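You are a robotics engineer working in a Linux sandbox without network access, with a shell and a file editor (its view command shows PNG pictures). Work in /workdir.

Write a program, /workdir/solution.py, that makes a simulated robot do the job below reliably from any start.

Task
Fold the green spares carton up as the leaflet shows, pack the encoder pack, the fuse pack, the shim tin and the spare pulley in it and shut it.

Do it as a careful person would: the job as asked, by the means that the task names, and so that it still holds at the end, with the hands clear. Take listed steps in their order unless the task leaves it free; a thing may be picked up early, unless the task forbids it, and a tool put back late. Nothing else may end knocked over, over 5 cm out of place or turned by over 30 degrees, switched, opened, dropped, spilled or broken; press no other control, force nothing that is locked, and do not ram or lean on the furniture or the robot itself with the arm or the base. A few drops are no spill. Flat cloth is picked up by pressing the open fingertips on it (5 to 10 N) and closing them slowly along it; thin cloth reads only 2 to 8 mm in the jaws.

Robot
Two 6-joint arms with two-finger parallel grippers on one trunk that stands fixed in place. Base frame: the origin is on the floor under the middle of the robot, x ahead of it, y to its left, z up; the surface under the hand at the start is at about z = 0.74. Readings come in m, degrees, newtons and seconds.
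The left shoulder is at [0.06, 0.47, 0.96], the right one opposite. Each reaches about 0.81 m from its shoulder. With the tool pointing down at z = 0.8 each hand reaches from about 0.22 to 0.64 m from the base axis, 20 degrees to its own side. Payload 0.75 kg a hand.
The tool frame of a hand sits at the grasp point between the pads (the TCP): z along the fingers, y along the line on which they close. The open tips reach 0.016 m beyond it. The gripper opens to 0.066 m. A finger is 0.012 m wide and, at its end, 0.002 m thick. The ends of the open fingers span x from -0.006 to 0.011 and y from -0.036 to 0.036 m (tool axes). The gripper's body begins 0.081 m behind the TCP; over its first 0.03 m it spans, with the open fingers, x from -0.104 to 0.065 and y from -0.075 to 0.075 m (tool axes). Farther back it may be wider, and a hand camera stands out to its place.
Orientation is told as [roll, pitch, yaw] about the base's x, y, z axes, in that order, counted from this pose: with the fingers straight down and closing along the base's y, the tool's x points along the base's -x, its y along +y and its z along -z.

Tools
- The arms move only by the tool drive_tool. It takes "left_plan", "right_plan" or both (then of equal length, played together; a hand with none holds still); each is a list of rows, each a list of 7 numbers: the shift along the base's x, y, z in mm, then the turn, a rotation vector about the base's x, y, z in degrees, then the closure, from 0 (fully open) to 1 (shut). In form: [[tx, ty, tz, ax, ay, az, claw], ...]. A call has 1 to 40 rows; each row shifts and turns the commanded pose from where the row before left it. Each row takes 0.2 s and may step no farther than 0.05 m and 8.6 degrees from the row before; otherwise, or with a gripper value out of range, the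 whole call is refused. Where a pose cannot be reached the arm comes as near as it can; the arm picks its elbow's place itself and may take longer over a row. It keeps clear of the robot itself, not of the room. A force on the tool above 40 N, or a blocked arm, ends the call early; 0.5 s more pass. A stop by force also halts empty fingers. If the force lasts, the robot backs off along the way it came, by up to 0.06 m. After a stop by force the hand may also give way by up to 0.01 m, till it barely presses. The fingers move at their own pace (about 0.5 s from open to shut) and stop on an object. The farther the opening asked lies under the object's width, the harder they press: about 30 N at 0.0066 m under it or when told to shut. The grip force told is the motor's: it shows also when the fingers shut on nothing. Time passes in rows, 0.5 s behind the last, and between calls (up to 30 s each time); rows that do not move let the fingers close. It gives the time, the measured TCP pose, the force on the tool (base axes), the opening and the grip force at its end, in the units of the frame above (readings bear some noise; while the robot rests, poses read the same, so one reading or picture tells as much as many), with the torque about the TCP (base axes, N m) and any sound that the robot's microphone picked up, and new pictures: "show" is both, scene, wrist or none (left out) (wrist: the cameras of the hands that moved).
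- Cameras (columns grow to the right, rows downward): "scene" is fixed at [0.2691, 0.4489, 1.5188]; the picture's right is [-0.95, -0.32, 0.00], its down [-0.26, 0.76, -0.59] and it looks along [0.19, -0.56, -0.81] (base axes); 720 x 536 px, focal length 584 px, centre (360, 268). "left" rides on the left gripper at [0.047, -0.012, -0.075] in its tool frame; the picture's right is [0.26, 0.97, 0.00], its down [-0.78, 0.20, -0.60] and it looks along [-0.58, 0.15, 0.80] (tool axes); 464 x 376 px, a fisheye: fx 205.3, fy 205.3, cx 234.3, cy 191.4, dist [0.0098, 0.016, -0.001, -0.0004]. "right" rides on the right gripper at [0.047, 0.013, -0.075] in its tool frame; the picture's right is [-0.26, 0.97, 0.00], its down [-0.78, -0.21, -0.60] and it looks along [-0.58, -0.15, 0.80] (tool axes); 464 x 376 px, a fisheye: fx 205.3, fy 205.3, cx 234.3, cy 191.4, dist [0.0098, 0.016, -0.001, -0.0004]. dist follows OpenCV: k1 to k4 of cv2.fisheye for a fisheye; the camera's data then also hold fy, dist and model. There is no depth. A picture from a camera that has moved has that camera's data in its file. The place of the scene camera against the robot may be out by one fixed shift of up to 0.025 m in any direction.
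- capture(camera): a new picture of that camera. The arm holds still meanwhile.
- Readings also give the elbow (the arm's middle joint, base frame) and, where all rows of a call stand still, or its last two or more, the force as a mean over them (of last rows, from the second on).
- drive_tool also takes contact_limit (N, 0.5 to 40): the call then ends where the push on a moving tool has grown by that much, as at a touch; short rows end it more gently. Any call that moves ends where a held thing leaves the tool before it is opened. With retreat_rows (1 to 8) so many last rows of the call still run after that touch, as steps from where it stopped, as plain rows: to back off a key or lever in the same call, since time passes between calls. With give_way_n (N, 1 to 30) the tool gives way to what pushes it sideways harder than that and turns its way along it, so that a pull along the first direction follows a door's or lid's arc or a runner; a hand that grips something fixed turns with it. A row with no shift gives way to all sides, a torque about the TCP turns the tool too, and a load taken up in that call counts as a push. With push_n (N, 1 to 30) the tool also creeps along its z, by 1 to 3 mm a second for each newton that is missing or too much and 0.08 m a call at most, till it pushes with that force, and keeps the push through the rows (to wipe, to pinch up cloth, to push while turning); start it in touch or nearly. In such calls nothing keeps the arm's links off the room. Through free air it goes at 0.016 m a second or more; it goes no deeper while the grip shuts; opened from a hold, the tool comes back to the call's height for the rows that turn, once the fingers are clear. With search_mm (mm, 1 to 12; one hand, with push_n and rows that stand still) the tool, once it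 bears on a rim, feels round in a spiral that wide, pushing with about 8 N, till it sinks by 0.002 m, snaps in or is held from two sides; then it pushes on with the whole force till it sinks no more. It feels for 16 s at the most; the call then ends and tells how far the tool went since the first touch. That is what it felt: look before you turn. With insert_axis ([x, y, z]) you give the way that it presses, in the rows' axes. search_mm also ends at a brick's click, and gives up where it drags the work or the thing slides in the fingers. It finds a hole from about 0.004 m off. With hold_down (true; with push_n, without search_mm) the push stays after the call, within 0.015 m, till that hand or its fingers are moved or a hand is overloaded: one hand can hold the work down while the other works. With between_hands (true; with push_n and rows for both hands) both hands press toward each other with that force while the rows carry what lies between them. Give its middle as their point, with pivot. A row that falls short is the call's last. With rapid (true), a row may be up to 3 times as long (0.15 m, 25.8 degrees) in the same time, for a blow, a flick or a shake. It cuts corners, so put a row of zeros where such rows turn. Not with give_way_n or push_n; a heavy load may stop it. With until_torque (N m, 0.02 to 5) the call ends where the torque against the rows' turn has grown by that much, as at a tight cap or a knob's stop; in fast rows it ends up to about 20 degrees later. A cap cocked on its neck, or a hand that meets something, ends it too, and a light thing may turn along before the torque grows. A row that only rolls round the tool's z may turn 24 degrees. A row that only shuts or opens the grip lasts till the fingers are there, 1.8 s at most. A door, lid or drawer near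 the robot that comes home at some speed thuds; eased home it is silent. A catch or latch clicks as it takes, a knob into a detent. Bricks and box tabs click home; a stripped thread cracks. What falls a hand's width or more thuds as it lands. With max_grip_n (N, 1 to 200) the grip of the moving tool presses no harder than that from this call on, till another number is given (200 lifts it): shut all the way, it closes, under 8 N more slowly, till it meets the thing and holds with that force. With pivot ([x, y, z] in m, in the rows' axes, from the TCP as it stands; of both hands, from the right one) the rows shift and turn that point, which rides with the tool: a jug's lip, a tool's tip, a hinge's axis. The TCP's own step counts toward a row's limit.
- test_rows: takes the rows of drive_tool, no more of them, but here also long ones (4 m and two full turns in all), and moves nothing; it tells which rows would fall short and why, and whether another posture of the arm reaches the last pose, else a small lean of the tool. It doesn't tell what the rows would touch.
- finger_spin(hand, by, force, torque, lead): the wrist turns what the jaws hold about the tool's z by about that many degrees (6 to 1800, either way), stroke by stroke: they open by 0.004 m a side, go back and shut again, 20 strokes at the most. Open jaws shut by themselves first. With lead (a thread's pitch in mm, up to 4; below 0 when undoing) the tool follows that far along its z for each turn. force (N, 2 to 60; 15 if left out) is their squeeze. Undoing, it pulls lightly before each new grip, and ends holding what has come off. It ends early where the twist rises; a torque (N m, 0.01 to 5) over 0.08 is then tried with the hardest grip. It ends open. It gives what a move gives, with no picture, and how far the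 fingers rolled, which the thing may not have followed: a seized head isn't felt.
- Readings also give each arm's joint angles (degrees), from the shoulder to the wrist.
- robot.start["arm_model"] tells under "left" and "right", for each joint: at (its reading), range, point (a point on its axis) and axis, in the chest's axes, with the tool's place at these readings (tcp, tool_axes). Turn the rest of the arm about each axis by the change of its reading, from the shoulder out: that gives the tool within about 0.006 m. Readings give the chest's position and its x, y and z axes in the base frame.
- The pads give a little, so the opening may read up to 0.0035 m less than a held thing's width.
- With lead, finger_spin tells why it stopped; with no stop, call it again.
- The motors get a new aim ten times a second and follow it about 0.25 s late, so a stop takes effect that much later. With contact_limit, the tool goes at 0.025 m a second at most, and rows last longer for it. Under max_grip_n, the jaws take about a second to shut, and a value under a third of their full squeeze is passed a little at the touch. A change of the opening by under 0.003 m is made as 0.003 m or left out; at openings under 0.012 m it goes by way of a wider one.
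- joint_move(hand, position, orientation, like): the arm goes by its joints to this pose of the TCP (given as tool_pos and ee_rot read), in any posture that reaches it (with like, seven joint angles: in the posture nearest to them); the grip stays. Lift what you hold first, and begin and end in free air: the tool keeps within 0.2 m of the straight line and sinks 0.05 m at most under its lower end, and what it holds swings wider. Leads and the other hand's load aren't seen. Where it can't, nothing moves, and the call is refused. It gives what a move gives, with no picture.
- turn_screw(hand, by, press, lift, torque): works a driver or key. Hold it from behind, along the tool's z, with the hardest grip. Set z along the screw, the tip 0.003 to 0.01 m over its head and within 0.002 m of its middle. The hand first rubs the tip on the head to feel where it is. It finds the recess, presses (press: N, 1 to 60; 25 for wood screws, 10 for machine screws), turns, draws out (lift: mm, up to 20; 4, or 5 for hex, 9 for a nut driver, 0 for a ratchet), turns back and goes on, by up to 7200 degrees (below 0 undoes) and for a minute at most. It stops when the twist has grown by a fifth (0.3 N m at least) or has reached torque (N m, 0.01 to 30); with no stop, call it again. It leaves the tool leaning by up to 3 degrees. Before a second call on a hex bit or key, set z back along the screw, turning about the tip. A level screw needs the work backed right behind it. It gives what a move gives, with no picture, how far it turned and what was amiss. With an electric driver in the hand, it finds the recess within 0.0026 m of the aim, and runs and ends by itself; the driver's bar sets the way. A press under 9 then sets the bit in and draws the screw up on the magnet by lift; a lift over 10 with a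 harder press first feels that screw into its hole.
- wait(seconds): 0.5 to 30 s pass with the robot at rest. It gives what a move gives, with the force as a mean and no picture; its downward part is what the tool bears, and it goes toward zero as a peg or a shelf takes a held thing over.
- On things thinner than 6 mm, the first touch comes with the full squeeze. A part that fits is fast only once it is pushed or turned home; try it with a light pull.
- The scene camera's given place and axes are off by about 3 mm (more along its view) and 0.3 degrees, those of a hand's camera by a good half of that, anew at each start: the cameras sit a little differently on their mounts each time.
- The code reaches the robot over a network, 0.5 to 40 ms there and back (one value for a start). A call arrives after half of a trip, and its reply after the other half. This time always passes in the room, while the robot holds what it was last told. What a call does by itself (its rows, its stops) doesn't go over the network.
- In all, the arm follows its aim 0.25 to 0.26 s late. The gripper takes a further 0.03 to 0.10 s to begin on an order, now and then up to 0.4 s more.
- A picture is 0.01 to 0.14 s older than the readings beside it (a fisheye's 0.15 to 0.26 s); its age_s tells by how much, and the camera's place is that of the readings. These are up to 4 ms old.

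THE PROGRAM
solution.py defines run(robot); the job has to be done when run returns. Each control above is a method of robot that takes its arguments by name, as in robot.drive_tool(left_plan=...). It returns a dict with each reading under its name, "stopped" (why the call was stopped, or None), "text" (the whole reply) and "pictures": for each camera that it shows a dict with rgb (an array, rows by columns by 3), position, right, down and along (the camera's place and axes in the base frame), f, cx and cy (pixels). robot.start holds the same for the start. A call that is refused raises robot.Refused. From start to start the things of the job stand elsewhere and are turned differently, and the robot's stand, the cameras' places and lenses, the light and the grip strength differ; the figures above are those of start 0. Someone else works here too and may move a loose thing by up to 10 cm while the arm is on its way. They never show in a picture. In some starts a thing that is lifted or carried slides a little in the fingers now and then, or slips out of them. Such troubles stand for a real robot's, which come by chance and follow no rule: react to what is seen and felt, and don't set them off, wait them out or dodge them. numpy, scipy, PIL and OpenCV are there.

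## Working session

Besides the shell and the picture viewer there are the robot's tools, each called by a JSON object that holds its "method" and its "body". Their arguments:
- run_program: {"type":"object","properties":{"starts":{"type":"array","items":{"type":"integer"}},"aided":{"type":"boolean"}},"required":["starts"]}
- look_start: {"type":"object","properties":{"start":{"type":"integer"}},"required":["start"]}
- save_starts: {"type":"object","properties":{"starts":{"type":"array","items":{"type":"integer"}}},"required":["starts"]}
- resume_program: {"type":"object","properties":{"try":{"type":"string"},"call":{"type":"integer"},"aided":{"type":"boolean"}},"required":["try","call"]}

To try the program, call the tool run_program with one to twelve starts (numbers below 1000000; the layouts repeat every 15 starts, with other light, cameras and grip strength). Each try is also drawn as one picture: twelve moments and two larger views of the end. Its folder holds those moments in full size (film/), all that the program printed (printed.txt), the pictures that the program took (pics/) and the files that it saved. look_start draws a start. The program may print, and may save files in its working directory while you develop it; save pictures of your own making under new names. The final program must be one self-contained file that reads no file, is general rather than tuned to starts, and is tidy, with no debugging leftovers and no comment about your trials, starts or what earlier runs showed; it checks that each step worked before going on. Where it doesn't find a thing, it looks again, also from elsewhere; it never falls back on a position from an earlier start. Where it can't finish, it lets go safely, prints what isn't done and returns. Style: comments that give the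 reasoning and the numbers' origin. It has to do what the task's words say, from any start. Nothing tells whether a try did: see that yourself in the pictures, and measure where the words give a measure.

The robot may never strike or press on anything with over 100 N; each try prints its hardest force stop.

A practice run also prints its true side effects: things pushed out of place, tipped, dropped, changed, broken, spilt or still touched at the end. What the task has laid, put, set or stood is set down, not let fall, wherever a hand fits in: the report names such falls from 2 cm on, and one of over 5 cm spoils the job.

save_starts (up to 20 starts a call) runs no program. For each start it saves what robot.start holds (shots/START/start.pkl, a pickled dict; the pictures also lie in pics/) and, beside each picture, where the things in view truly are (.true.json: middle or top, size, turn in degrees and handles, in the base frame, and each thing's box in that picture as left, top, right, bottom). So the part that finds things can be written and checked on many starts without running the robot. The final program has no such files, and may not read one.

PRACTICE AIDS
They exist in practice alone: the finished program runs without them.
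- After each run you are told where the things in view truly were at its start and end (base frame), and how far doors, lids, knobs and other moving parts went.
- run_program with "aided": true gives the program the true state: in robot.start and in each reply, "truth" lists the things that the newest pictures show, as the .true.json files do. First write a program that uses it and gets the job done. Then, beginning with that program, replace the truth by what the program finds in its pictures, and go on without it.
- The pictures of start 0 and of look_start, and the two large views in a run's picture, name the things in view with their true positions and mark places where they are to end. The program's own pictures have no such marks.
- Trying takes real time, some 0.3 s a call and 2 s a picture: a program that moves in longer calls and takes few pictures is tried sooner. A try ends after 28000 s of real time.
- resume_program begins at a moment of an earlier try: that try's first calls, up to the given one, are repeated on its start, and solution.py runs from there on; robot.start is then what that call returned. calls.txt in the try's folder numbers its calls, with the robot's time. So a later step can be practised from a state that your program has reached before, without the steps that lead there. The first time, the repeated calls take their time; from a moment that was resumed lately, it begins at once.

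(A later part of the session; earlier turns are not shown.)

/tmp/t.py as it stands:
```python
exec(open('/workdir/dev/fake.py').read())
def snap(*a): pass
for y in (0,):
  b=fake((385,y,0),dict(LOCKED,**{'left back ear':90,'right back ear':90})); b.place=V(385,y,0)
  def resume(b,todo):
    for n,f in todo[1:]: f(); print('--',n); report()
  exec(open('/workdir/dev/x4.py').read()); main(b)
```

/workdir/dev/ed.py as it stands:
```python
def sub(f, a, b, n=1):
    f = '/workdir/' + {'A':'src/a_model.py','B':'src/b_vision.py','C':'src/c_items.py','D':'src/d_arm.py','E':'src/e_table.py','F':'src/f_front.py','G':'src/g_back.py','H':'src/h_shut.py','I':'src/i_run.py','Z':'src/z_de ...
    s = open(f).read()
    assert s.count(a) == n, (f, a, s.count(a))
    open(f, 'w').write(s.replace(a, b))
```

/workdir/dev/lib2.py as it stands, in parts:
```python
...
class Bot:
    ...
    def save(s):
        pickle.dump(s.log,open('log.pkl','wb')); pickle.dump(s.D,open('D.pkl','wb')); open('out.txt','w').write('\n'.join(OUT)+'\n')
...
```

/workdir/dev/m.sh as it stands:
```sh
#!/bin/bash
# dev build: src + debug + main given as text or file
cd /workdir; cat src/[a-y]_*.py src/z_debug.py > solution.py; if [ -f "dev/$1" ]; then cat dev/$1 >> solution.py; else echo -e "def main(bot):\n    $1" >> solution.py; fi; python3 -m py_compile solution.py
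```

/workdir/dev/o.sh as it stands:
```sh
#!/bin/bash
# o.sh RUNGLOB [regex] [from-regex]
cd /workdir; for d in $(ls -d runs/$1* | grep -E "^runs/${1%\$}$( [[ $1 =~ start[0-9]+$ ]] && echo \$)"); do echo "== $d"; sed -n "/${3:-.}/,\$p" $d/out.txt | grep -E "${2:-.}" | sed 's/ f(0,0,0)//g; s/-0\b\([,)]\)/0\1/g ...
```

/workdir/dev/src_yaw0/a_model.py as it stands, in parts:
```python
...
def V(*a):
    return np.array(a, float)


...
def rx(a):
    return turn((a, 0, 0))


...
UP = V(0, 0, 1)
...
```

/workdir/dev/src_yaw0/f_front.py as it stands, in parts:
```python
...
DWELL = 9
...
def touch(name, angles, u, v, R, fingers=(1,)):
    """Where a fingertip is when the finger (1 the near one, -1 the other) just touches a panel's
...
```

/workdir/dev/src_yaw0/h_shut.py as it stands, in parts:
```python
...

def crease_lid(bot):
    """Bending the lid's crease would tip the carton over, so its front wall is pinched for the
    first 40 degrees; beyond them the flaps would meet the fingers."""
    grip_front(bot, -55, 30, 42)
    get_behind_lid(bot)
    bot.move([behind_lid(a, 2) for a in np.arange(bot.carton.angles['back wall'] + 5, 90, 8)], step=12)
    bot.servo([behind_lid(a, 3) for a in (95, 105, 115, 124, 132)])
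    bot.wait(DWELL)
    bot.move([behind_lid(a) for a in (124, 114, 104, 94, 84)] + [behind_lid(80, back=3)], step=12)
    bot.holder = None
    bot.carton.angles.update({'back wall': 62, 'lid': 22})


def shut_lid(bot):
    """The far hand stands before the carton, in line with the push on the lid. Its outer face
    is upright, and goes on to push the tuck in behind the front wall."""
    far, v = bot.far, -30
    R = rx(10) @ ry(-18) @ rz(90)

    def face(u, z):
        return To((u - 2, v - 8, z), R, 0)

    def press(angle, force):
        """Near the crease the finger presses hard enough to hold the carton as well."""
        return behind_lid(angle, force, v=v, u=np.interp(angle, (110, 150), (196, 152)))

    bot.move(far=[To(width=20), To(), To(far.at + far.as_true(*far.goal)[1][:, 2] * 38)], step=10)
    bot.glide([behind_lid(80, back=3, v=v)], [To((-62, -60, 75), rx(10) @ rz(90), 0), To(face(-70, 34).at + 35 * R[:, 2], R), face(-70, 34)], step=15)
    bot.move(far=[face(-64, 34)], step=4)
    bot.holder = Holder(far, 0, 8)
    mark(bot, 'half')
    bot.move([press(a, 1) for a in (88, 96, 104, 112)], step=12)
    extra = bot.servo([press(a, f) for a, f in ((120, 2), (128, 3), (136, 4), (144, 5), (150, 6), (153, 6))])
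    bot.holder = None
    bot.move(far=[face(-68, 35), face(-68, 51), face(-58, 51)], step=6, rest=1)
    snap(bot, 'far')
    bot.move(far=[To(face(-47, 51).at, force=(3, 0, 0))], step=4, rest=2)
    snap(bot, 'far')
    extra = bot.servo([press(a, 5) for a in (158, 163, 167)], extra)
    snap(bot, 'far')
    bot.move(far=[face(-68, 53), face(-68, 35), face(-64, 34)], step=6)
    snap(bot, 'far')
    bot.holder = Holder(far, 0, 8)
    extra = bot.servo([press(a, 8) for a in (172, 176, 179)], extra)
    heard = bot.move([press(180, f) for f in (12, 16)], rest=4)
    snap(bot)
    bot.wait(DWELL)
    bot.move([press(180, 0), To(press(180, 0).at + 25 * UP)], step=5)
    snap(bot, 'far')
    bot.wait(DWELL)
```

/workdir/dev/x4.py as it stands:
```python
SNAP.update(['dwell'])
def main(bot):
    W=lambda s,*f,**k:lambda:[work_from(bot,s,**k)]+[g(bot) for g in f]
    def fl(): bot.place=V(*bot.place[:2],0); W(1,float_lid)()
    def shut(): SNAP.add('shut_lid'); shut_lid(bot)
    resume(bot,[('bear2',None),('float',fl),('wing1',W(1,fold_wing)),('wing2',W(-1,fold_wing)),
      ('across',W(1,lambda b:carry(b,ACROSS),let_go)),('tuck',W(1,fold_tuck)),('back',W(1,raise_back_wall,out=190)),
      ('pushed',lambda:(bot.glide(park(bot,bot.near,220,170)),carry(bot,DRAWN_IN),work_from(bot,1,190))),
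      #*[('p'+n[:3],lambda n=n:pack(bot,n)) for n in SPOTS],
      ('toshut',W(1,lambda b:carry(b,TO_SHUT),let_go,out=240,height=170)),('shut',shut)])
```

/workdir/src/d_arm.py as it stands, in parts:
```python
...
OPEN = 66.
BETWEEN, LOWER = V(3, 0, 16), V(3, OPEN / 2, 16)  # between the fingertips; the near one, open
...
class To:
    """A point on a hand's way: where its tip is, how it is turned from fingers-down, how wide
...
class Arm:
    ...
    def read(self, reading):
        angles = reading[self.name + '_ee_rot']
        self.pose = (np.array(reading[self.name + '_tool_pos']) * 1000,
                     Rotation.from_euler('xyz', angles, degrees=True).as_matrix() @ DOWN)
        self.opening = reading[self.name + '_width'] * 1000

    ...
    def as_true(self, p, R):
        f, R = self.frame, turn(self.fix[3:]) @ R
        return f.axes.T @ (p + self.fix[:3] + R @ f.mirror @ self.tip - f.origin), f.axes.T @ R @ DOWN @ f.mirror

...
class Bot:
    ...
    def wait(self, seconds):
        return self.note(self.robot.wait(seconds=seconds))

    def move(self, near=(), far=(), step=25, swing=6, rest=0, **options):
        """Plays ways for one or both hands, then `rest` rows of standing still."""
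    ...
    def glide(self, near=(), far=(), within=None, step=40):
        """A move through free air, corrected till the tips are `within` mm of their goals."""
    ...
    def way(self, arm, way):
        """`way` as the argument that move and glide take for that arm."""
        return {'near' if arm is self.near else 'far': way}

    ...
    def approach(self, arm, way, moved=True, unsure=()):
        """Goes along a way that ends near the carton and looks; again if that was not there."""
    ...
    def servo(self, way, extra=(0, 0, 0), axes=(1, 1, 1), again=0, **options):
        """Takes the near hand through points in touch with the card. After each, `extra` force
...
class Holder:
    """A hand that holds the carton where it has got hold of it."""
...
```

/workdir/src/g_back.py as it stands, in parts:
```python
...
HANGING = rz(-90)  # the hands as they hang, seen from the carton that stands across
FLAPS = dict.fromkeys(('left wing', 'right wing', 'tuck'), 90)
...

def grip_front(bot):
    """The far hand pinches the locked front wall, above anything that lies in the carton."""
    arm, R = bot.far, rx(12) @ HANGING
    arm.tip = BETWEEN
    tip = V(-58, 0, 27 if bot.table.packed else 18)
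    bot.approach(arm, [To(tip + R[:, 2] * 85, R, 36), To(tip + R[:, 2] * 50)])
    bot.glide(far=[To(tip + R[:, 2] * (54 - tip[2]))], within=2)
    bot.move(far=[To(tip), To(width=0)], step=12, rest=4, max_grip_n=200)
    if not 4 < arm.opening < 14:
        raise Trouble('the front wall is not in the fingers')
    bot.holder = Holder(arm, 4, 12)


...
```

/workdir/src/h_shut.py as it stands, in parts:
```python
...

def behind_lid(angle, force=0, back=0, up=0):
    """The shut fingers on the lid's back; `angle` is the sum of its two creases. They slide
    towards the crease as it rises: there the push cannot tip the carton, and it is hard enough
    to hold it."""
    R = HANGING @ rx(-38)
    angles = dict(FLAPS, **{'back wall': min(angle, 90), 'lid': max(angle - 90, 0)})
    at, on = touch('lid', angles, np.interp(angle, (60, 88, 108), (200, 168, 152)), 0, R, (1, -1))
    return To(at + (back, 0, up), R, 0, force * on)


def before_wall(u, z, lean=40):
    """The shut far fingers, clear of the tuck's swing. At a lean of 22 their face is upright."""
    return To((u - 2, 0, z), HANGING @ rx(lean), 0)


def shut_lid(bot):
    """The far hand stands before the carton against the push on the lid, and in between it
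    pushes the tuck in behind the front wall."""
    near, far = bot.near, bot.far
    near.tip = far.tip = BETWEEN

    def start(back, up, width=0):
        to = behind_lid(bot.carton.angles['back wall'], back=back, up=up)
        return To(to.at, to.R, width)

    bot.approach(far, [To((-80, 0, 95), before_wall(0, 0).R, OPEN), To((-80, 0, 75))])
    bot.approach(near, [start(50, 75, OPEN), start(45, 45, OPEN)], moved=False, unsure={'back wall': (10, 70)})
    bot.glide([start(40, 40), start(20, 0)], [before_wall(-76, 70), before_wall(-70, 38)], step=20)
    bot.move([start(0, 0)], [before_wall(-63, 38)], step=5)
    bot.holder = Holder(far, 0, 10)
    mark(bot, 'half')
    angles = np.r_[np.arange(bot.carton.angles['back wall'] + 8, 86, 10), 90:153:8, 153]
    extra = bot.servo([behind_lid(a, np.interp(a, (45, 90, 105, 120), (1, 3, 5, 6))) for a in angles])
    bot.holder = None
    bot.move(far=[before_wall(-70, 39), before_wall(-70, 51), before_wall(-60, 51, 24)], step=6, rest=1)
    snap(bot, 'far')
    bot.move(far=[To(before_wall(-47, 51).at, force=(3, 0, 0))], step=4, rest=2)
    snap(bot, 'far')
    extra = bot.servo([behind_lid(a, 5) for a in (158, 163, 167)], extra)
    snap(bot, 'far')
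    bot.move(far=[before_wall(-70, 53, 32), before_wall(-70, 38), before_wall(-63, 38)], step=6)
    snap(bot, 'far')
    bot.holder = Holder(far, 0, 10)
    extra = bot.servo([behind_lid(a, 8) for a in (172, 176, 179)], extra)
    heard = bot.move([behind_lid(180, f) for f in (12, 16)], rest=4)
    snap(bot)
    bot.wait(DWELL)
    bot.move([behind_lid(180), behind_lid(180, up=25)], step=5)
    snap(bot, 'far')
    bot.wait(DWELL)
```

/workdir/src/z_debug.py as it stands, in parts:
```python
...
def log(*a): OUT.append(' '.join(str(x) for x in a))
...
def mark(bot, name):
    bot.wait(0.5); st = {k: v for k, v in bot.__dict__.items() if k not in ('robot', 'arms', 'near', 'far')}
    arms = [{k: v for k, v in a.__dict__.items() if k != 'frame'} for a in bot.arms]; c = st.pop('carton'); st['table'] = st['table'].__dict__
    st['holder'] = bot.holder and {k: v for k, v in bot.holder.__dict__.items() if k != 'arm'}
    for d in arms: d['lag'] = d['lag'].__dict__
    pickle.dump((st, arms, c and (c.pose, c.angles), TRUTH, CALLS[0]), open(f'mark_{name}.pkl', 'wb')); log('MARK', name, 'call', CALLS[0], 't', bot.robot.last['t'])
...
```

{"method": "resume_program", "body": {"try": "059_start13", "call": 407, "aided": true}}

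```text
start 13: the program ran to its end; ended at 798 s after 74 calls; force stops 0; side effects: kit box lid is still touched; kit box front is still touched; picture: runs/060_start13/film.png
truly, at the start (base frame, m): green spares carton middle [0.401, -0.005, 0.741], turned -90.0 degrees; encoder pack middle [0.282, 0.165, 0.749], turned -58.0 degrees; green spares carton inside top [0.403, -0.005, 0.743], turned -90.0 degrees; fuse pack middle [0.343, -0.231, 0.749], turned -85.0 degrees; shim tin middle [0.512, -0.162, 0.749], turned 178.0 degrees; spare pulley middle [0.508, 0.212, 0.748], turned -80.0 degrees; green spares carton left front ear middle [0.315, 0.108, 0.741], turned to -0.0 degrees (shut 90.0, open 0.0); green spares carton left side middle [0.4, 0.109, 0.741], turned to 0.0 degrees (shut 90.0, open 0.0); green spares carton front wall middle [0.318, -0.005, 0.741], turned to -0.0 degrees (shut 90.0, open 0.0); green spares carton wall top middle [0.293, -0.005, 0.741], turned to -0.0 degrees (shut 90.0, open 0.0); green spares carton inner wall middle [0.269, -0.005, 0.741], turned to 0.0 degrees (shut 90.0, open 0.0); green spares carton left back ear middle [0.483, 0.109, 0.741], turned to 0.0 degrees (shut 90.0, open 0.0); green spares carton right front ear middle [0.316, -0.118, 0.741], turned to -0.0 degrees (shut 90.0, open 0.0); green spares carton right side middle [0.402, -0.118, 0.741], turned to 0.0 degrees (shut 90.0, open 0.0); yellow tray middle [0.405, 0.32, 0.752], turned -180.0 degrees; green spares carton back wall middle [0.484, -0.004, 0.741], turned to -0.0 degrees (shut 90.0, open 0.0)
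truly, at the end (base frame, m): green spares carton middle [0.411, -0.049, 0.744], turned 1.0 degrees; encoder pack middle [0.266, 0.253, 0.749], turned -1.0 degrees; green spares carton inside top [0.411, -0.047, 0.746], turned 1.0 degrees; fuse pack middle [0.347, -0.248, 0.749], turned 1.0 degrees; shim tin middle [0.375, -0.329, 0.749], turned 178.0 degrees; spare pulley middle [0.541, 0.251, 0.748], turned -80.0 degrees; green spares carton wall top middle [0.413, -0.108, 0.787], turned to 86.2 degrees (shut 90.0, open 0.0); green spares carton front wall middle [0.413, -0.111, 0.765], turned to 89.4 degrees (shut 90.0, open 0.0); green spares carton inner wall middle [0.413, -0.104, 0.766], turned to 92.8 degrees (shut 90.0, open 0.0); green spares carton back wall middle [0.411, 0.012, 0.767], turned to 90.8 degrees (shut 90.0, open 0.0); green spares carton lid middle [0.412, 0.007, 0.845], turned to 3.2 degrees (shut 90.0, open 0.0); green spares carton left front ear middle [0.349, -0.109, 0.765], turned to 89.6 degrees (shut 90.0, open 0.0); green spares carton right back ear middle [0.478, 0.006, 0.764], turned to 98.3 degrees (shut 90.0, open 0.0); green spares carton left back ear middle [0.344, 0.004, 0.767], turned to 98.4 degrees (shut 90.0, open 0.0); green spares carton right lid wing middle [0.496, -0.008, 0.844], turned to 102.6 degrees (shut 90.0, open 0.0); green spares carton left lid wing middle [0.329, -0.01, 0.848], turned to 102.9 degrees (shut 90.0, open 0.0)
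truly, parts that move: green spares carton left front ear turns from 90 (shut) to 0 (open) degrees: -0 at the start, -0 to 89.9 on the way, 89.6 at the end; green spares carton left side turns from 90 (shut) to 0 (open) degrees: 0 at the start, 0 to 91.7 on the way, 91.7 at the end; green spares carton front wall turns from 90 (shut) to 0 (open) degrees: -0 at the start, -0 to 90.7 on the way, 89.4 at the end; green spares carton wall top turns from 90 (shut) to 0 (open) degrees: -0 at the start, -0 to 90.7 on the way, 86.2 at the end; green spares carton inner wall turns from 90 (shut) to 0 (open) degrees: 0 at the start, 0 to 93.5 on the way, 92.8 at the end; green spares carton left back ear turns from 90 (shut) to 0 (open) degrees: 0 at the start, 0 to 149.7 on the way, 98.4 at the end; green spares carton right front ear turns from 90 (shut) to 0 (open) degrees: -0 at the start, -0 to -0 on the way, -0 at the end; green spares carton right side turns from 90 (shut) to 0 (open) degrees: 0 at the start, 0 to 91.7 on the way, 91.7 at the end
```

```bash
cd /workdir; cat > dev/s.sh <<'E'
#!/bin/bash
# short state log: s.sh RUN [from] [extra regex]
cd /workdir; W=230 dev/o.sh $1 ">>|MARK|FAIL|CRASH|STOP|END|packed|heard|Again${3:+|$3}" "$2" | sed -E 's/ fix\([^)]*\)//; s/(lbe|rbe)=9[0-3] //g; s/(fw|wt|iw)=(8[5-9]|9[0-4])(~[0-9]+)? //g; s/(llw|rlw)=10[23]( |$)//g; s/est None//; s/   >> //' | cut -c1-${W:-170}
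E
chmod +x dev/s.sh; dev/s.sh 060_start13 . 'shut_lid:17(49|5|6)'
```

```text
== runs/060_start13
#0 grip_front:1551 r m0.79 true (384,-114,90) est (-0.5,3.7,0.6)  bw=4 lf=78
#1 raise_back_wall:1677 l m0.89 true (384,-113,90) est (2.1,1.4,-0.4)  bw=4 lf=78
#2 dwell true (384,-113,90)   bw=91 l=10 lf=78
#3 raise_back_wall:1681 l m0.89 true (384,-112,90) est (1.6,0.4,-0.5)  bw=48 lf=78
MARK back call 424 t 736.0
MARK pushed call 430 t 752.2
#4 grip_front:1551 r m0.77 true (345,-2,0) est (-2.3,4.7,0.5)  bw=47 lf=78
MARK toshut call 439 t 772.1
#5 shut_lid:1740 r m0.89 true (389,-28,89) est (1.4,-1.0,-0.8)  bw=46 lf=78
#6 shut_lid:1741 l m0.91 true (389,-28,89) est (1.4,-1.0,-0.7)  bw=46 lf=78
MARK half call 446 t 780.6
#7 (1,0,-1) true (389,-25,89)  tilt 1 bw=55 lf=78
#8 (1,0,0) true (389,-25,89)   bw=64 lf=78
#9 (1,-1,-1) true (389,-25,89)   bw=73 l=3 lf=78
#10 (0,-2,-2) true (389,-25,89)   bw=83 l=4 lf=78
#11 (1,-1,-1) true (390,-26,89)  tilt 1 bw=87 l=4 lf=78
#12 (2,-1,-1) true (389,-19,89)  tilt 17 bw=88 l=4 lf=78
#13 (2,-1,0) true (390,-20,89)  tilt 17 bw=91 l=4 lf=78
#14 (0,-1,-1) true (395,-24,89)  tilt 19 bw=91 l=4 lf=78
#15 (-4,-2,-2) true (401,-29,88)  tilt 18 lbe=110 rbe=110 bw=92 l=4 lf=78
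#16 (-9,-3,-3) true (410,-34,84)  tilt 14 lbe=118 rbe=118 bw=92 l=4 lf=78
#17 (-9,-4,-5) true (417,-39,81)  tilt 12 lbe=141 rbe=141 bw=92 l=3 lf=78
#18 (-9,-3,-3) true (422,-43,77)  tilt 4 lbe=150 rbe=150 bw=92 l=3 lf=78
#19 (-9,-4,-2) true (424,-45,75)  tilt 2 lbe=150 rbe=150 bw=93 l=3 lf=78
[794] shut_lid:1749 R(-96,-22,43) e(-33.6,-22.3,-7.9) F(-21,7,0) w0/26 
#20  true (421,-64,83)  tilt 3 lbe=127 rbe=127 bw=92 l=3 lf=78
[796] shut_lid:1751 R(-89,-29,41) e(-40.3,-28.5,-9.9) f(3,0,0) F(-28,8,2) w0/26 
#21  true (426,-58,83)  tilt 3 lbe=126 rbe=126 bw=92 l=3 lf=78
[796] shut_lid:1753 L(44,-27,50) e(25.4,-27.4,-14.0) f(-11,-4,-7) F(8,-11,-1) w0/26 
#22 (-9,1,4) true (411,-46,87)  tilt 1 lbe=126 rbe=126 bw=92 l=3 lf=78
[797] shut_lid:1753 L(42,-24,51) e(24.7,-24.4,-9.8) f(-10,1,-1) F(22,-2,2) w0/27 
#23 (-9,3,6) true (411,-48,90)  tilt 1 lbe=126 rbe=126 bw=92 l=3 lf=78
[798] shut_lid:1753 L(42,-24,51) e(0.0,0.0,0.0) F(3,3,0) w0/27 STOP stopped in row 1 (left hand): the arm was blocked; the commanded pose is now the measured one !!NEAR {
FAIL stopped in row 1 (left hand): the arm was blocked; the commanded pose is now the measured one 865
END t=798 calls=481 pics=24 real=99 cpu=3 from 17:20:38
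```

```bash
cd /workdir; python3 - <<'E'
exec(open('/workdir/dev/ed.py').read())
sub('G','def grip_front(bot):','def grip_front(bot, v=0, lean=12):')
sub('G',"arm, R = bot.far, rx(12) @ HANGING","arm, R = bot.far, rx(lean) @ HANGING")
sub('G',"tip = V(-58, 0, 27 if bot.table.packed else 18)","tip = V(-58, v, 28 if bot.table.packed or v else 18)")
sub('G',"[To(tip + R[:, 2] * (54 - tip[2]))]","[To(tip + R[:, 2] * (54 - tip[2]) / R[2, 2])]")
s=open('/workdir/src/h_shut.py').read()
a=s.index('def behind_lid'); b=s.index('def before_wall'); c=s.index('def shut_lid'); d=s.index("    bot.holder = None\n    bot.move(far=[before_wall(-70, 39)")
s=s[:a]+'''def behind_lid(angle, u, force=0, back=0, up=0):
    """The shut fingers on the lid's back, at u of the blank; `angle` is the sum of its two creases."""
    R = HANGING @ rx(-38)
    angles = dict(FLAPS, **{'back wall': min(angle, 90), 'lid': max(angle - 90, 0)})
    at, on = touch('lid', angles, u, 0, R, (1, -1))
    return To(at + (back, 0, up), R, 0, force * on)


'''+s[b:c]+'''def crease_lid(bot):
    """Bending the lid's crease would tip the carton over, so its front wall is pinched for the
    first 45 degrees, from aside, out of the flaps' way."""
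    def start(back, up, width=0):
        to = behind_lid(bot.carton.angles['back wall'], 200, back=back, up=up)
        return To(to.at, to.R, width)

    bot.near.tip = BETWEEN
    bot.approach(bot.near, [start(50, 75, OPEN), start(45, 45, OPEN)], unsure={'back wall': (10, 70)})
    grip_front(bot, 55, -40)
    bot.glide([start(40, 40), start(20, 0)], step=20)
    bot.move([behind_lid(a, 200, 1.5) for a in np.arange(bot.carton.angles['back wall'], 90, 8)], step=12)
    bot.servo([behind_lid(a, 196, 3) for a in (95, 105, 115, 125, 135)])
    bot.wait(DWELL)
    bot.move([behind_lid(a, 196) for a in (125, 115, 105, 95, 85)] + [behind_lid(75, 196, back=5)], step=12)
    bot.holder = None
    bot.move(far=[To(width=20), To(), To(bot.far.at + bot.far.as_true(*bot.far.goal)[1][:, 2] * 45)], step=10)
    bot.carton.angles.update({'back wall': 50, 'lid': 25})


def shut_lid(bot):
    """The far hand stands before the carton against the push on the lid, and in between it
    pushes the tuck in behind the front wall."""
    def press(angle, force=0):
        """Near the crease the push cannot tip the carton, and is hard enough to hold it."""
        return behind_lid(angle, np.interp(angle, (80, 110), (190, 152)), force)

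    bot.approach(bot.far, [To((-80, 0, 85), before_wall(0, 0).R, OPEN)])
    bot.glide(far=[before_wall(-76, 70), before_wall(-70, 38)], step=20)
    bot.move(far=[before_wall(-63, 38)], step=5)
    bot.holder = Holder(bot.far, 0, 10)
    mark(bot, 'half')
    extra = bot.servo([press(a, np.interp(a, (80, 110, 130), (0.5, 3, 6))) for a in (*range(82, 150, 8), 153)])
'''+s[d:].replace('behind_lid(a, ','press(a, ').replace('behind_lid(180, f)','press(180, f)').replace('[behind_lid(180), behind_lid(180, up=25)]','[press(180), To(press(180).at + 25 * UP)]')
open('/workdir/src/h_shut.py','w').write(s)
sub('dev/x4.py',"('shut',shut)","('crease',lambda:crease_lid(bot)),('shut',shut)")
E
python3 /tmp/t.py | sed -n '/toshut/,$p'; dev/m.sh x4.py
```

```text
-- toshut
-- crease
[0] crease_lid:1742 L(105,0,131) w9/0 click !!NEAR {'l-carton': 8}Traceback (most recent call last):
  File "/tmp/t.py", line 7, in <module>
    exec(open('/workdir/dev/x4.py').read()); main(b)
                                             ~~~~^^^
  File "<string>", line 6, in main
  File "/tmp/t.py", line 6, in resume
    for n,f in todo[1:]: f(); print('--',n); report()
                         ~^^
  File "<string>", line 5, in shut
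  File "all", line 1770, in shut_lid
NameError: name 'far' is not defined
```

```bash
cd /workdir; python3 - <<'E'
exec(open('/workdir/dev/ed.py').read())
sub('H',"bot.holder = Holder(far, 0, 10)","bot.holder = Holder(bot.far, 0, 10)")
E
python3 /tmp/t.py | sed -n '/toshut/,$p' | grep -v l-carton; dev/m.sh x4.py
```

```text
-- toshut
-- crease
-- shut
   !!JOINT shut_lid:1755 right (44,22,114,42,21,8) d380 jump27 2
```

{"method": "resume_program", "body": {"try": "060_start13", "call": 439, "aided": true}}

```text
start 13: the program ran to its end; ended at 855 s after 71 calls; force stops 0; side effects: kit box front is still touched; picture: runs/061_start13/film.png
truly, at the start (base frame, m): green spares carton middle [0.401, -0.005, 0.741], turned -90.0 degrees; encoder pack middle [0.282, 0.165, 0.749], turned -58.0 degrees; green spares carton inside top [0.403, -0.005, 0.743], turned -90.0 degrees; fuse pack middle [0.343, -0.231, 0.749], turned -85.0 degrees; shim tin middle [0.512, -0.162, 0.749], turned 178.0 degrees; spare pulley middle [0.508, 0.212, 0.748], turned -80.0 degrees; green spares carton left front ear middle [0.315, 0.108, 0.741], turned to -0.0 degrees (shut 90.0, open 0.0); green spares carton left side middle [0.4, 0.109, 0.741], turned to 0.0 degrees (shut 90.0, open 0.0); green spares carton front wall middle [0.318, -0.005, 0.741], turned to -0.0 degrees (shut 90.0, open 0.0); green spares carton wall top middle [0.293, -0.005, 0.741], turned to -0.0 degrees (shut 90.0, open 0.0); green spares carton inner wall middle [0.269, -0.005, 0.741], turned to 0.0 degrees (shut 90.0, open 0.0); green spares carton left back ear middle [0.483, 0.109, 0.741], turned to 0.0 degrees (shut 90.0, open 0.0); green spares carton right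 front ear middle [0.316, -0.118, 0.741], turned to -0.0 degrees (shut 90.0, open 0.0); green spares carton right side middle [0.402, -0.118, 0.741], turned to 0.0 degrees (shut 90.0, open 0.0); yellow tray middle [0.405, 0.32, 0.752], turned -180.0 degrees; green spares carton back wall middle [0.484, -0.004, 0.741], turned to -0.0 degrees (shut 90.0, open 0.0)
truly, at the end (base frame, m): encoder pack middle [0.266, 0.253, 0.749], turned -1.0 degrees; green spares carton inside top [0.397, -0.027, 0.743], turned -5.0 degrees; fuse pack middle [0.347, -0.248, 0.749], turned 1.0 degrees; shim tin middle [0.375, -0.329, 0.749], turned 178.0 degrees; spare pulley middle [0.541, 0.251, 0.748], turned -80.0 degrees; green spares carton wall top middle [0.392, -0.088, 0.785], turned to 85.7 degrees (shut 90.0, open 0.0); green spares carton lid flap middle [0.393, -0.079, 0.777], turned to 89.7 degrees (shut 90.0, open 0.0); green spares carton front wall middle [0.392, -0.091, 0.763], turned to 89.3 degrees (shut 90.0, open 0.0); green spares carton inner wall middle [0.392, -0.084, 0.764], turned to 93.3 degrees (shut 90.0, open 0.0); green spares carton lid middle [0.397, -0.022, 0.789], turned to 88.5 degrees (shut 90.0, open 0.0); green spares carton back wall middle [0.402, 0.033, 0.763], turned to 86.7 degrees (shut 90.0, open 0.0); green spares carton left back ear middle [0.335, 0.034, 0.762], turned to 89.4 degrees (shut 90.0, open 0.0); green spares carton left lid wing middle [0.314, -0.019, 0.774], turned to 102.8 degrees (shut 90.0, open 0.0); green spares carton left side middle [0.306, -0.022, 0.763], turned to 91.7 degrees (shut 90.0, open 0.0); green spares carton right side middle [0.487, -0.036, 0.763], turned to 91.7 degrees (shut 90.0, open 0.0); scrap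 tray middle [0.505, -0.32, 0.754], turned -90.0 degrees
truly, parts that move: green spares carton left front ear turns from 90 (shut) to 0 (open) degrees: -0 at the start, -0 to 89.9 on the way, 89.6 at the end; green spares carton left side turns from 90 (shut) to 0 (open) degrees: 0 at the start, 0 to 91.7 on the way, 91.7 at the end; green spares carton front wall turns from 90 (shut) to 0 (open) degrees: -0 at the start, -0 to 90.5 on the way, 89.3 at the end; green spares carton wall top turns from 90 (shut) to 0 (open) degrees: -0 at the start, -0 to 88 on the way, 85.7 at the end; green spares carton inner wall turns from 90 (shut) to 0 (open) degrees: 0 at the start, 0 to 94.1 on the way, 93.3 at the end; green spares carton left back ear turns from 90 (shut) to 0 (open) degrees: 0 at the start, 0 to 94.4 on the way, 89.4 at the end; green spares carton right front ear turns from 90 (shut) to 0 (open) degrees: -0 at the start, -0 to -0 on the way, -0 at the end; green spares carton right side turns from 90 (shut) to 0 (open) degrees: 0 at the start, 0 to 91.7 on the way, 91.7 at the end
```

```bash
cd /workdir; dev/s.sh 061_start13 . 'shut_lid:17(7|8)'
```

```text
== runs/061_start13
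#0 crease_lid:1736 l m0.90 true (389,-28,89) est (-1.0,1.3,-0.6)  bw=46 lf=78
#1 grip_front:1551 r m0.91 true (389,-28,89) est (-5.8,4.4,0.9)  bw=46 lf=78
#2 dwell true (393,-27,86)  tilt 2 bw=91 l=44 llw=104 lf=78
MARK crease call 457 t 804.7
#3 shut_lid:1755 r m0.89 true (392,-29,86) est (-0.9,-1.1,-0.3)  lbe=92~96 bw=54 l=24 lf=78
MARK half call 462 t 811.2
#4 (-1,-1,0) true (394,-25,85)   bw=67 l=26 lf=78
#5 (0,-1,0) true (393,-24,85)   bw=76 l=28 lf=78
#6 (-1,-2,-1) true (393,-25,86)   bw=80 l=28 lf=78
#7 (0,-1,-1) true (393,-25,86)   bw=85 l=31 lf=78
#8 (1,-1,0) true (393,-25,86)   bw=89 l=33 lf=78
#9 (4,1,2) true (393,-26,86)   bw=91 l=39 lf=78
#10 (4,1,2) true (393,-26,86)   bw=91 l=46 lf=78
#11 (3,0,2) true (393,-29,86)   bw=91 l=56 lf=78
#12 (2,-1,3) true (396,-29,85)   bw=91 l=64 lf=78
#13 (2,-1,4) true (398,-30,85)   bw=91 l=70 lf=78
#14  true (399,-30,85)   bw=91 l=69 lf=80
#15  true (399,-31,85)   bw=91 l=68 lf=104
#16 (2,0,3) true (398,-30,85)   bw=90 l=69 lf=104
#17 (2,0,2) true (398,-30,85)   bw=90 l=73 lf=107
#18 (-1,-1,-1) true (399,-30,85)   bw=91 l=74 lf=106
#19  true (399,-30,85)   bw=91 l=74 lf=106
#20  true (399,-29,85)   bw=89 l=83 lf=94
[829] shut_lid:1771 L(19,-2,47) e(4.4,-1.7,-6.7) f(-2,-1,-9) F(4,4,8) w0/26 R(-65,1,36) e(0.4,1.3,-1.8) f(1,1,0) F(-5,3,5) w0/26 !!NEAR {'l-carton': 0}
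#21 (0,0,2) true (397,-26,85)   bw=91 l=93 lf=88
[830] shut_lid:1771 L(21,1,47) e(3.3,-2.0,-3.4) f(0,0,-6) F(-6,-10,-1) w0/26 R(-65,1,36) e(-0.3,1.4,-2.1) f(-2,0,0) F(-3,5,3) w0/25 !!NEAR {'l-carton': 1}
#22 (1,1,4) true (395,-24,85)   bw=90 l=94 lf=86
[830] shut_lid:1771 L(21,1,47) e(3.9,-1.9,-1.0) f(1,1,-4) F(-3,-6,2) w0/26 R(-69,-3,35) e(-3.8,-2.9,-2.9) f(-3,0,0) F(-4,3,2) w0/25 !!NEAR {'l-carton': 1}
#23 (-1,0,3) true (395,-24,85)   bw=90 l=93 lf=87
[832] shut_lid:1772 L(19,0,47) e(4.3,-0.2,-0.8) f(0,0,-16) F(10,7,24) w0/26 !!NEAR {'l-carton': 0}
#24  true (395,-26,85)   lbe=94 bw=91 l=93 lf=88
#25 dwell true (396,-26,85)   lbe=94 rbe=94 bw=91 l=93 lf=88
[844] shut_lid:1775 L(15,0,70) e(0.4,-0.4,-2.6) F(-1,-1,-5) w0/26 !!NEAR {'l-carton': 1}
#26  true (397,-29,85)   lbe=89 rbe=89 bw=87 l=89 lf=90
#27 dwell true (397,-29,85)   lbe=89 rbe=89 bw=87 l=88 lf=90
MARK shut call 510 t 854.8
END t=855 calls=510 pics=28 real=125 cpu=2 from 17:24:54
```

```bash
cd /workdir
python3 -c "
from PIL import Image
import glob
a=Image.open(sorted(glob.glob('runs/061_start13/film/*'))[-1]); print(a.size)
b=Image.open(sorted(glob.glob('runs/061_start13/pics/*right.png'))[-1])
W=Image.new('RGB',(1300,564)); w,h=a.size
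W.paste(a.crop((int(w*.3),int(h*.35),int(w*.7),int(h*.8))).resize((600,500),Image.LANCZOS),(0,0)); W.paste(b.point(lambda v:255*(v/255)**.7).resize((696,564),Image.LANCZOS),(604,0)); W.save('/tmp/m.png')"
```

```text
(640, 400)
```

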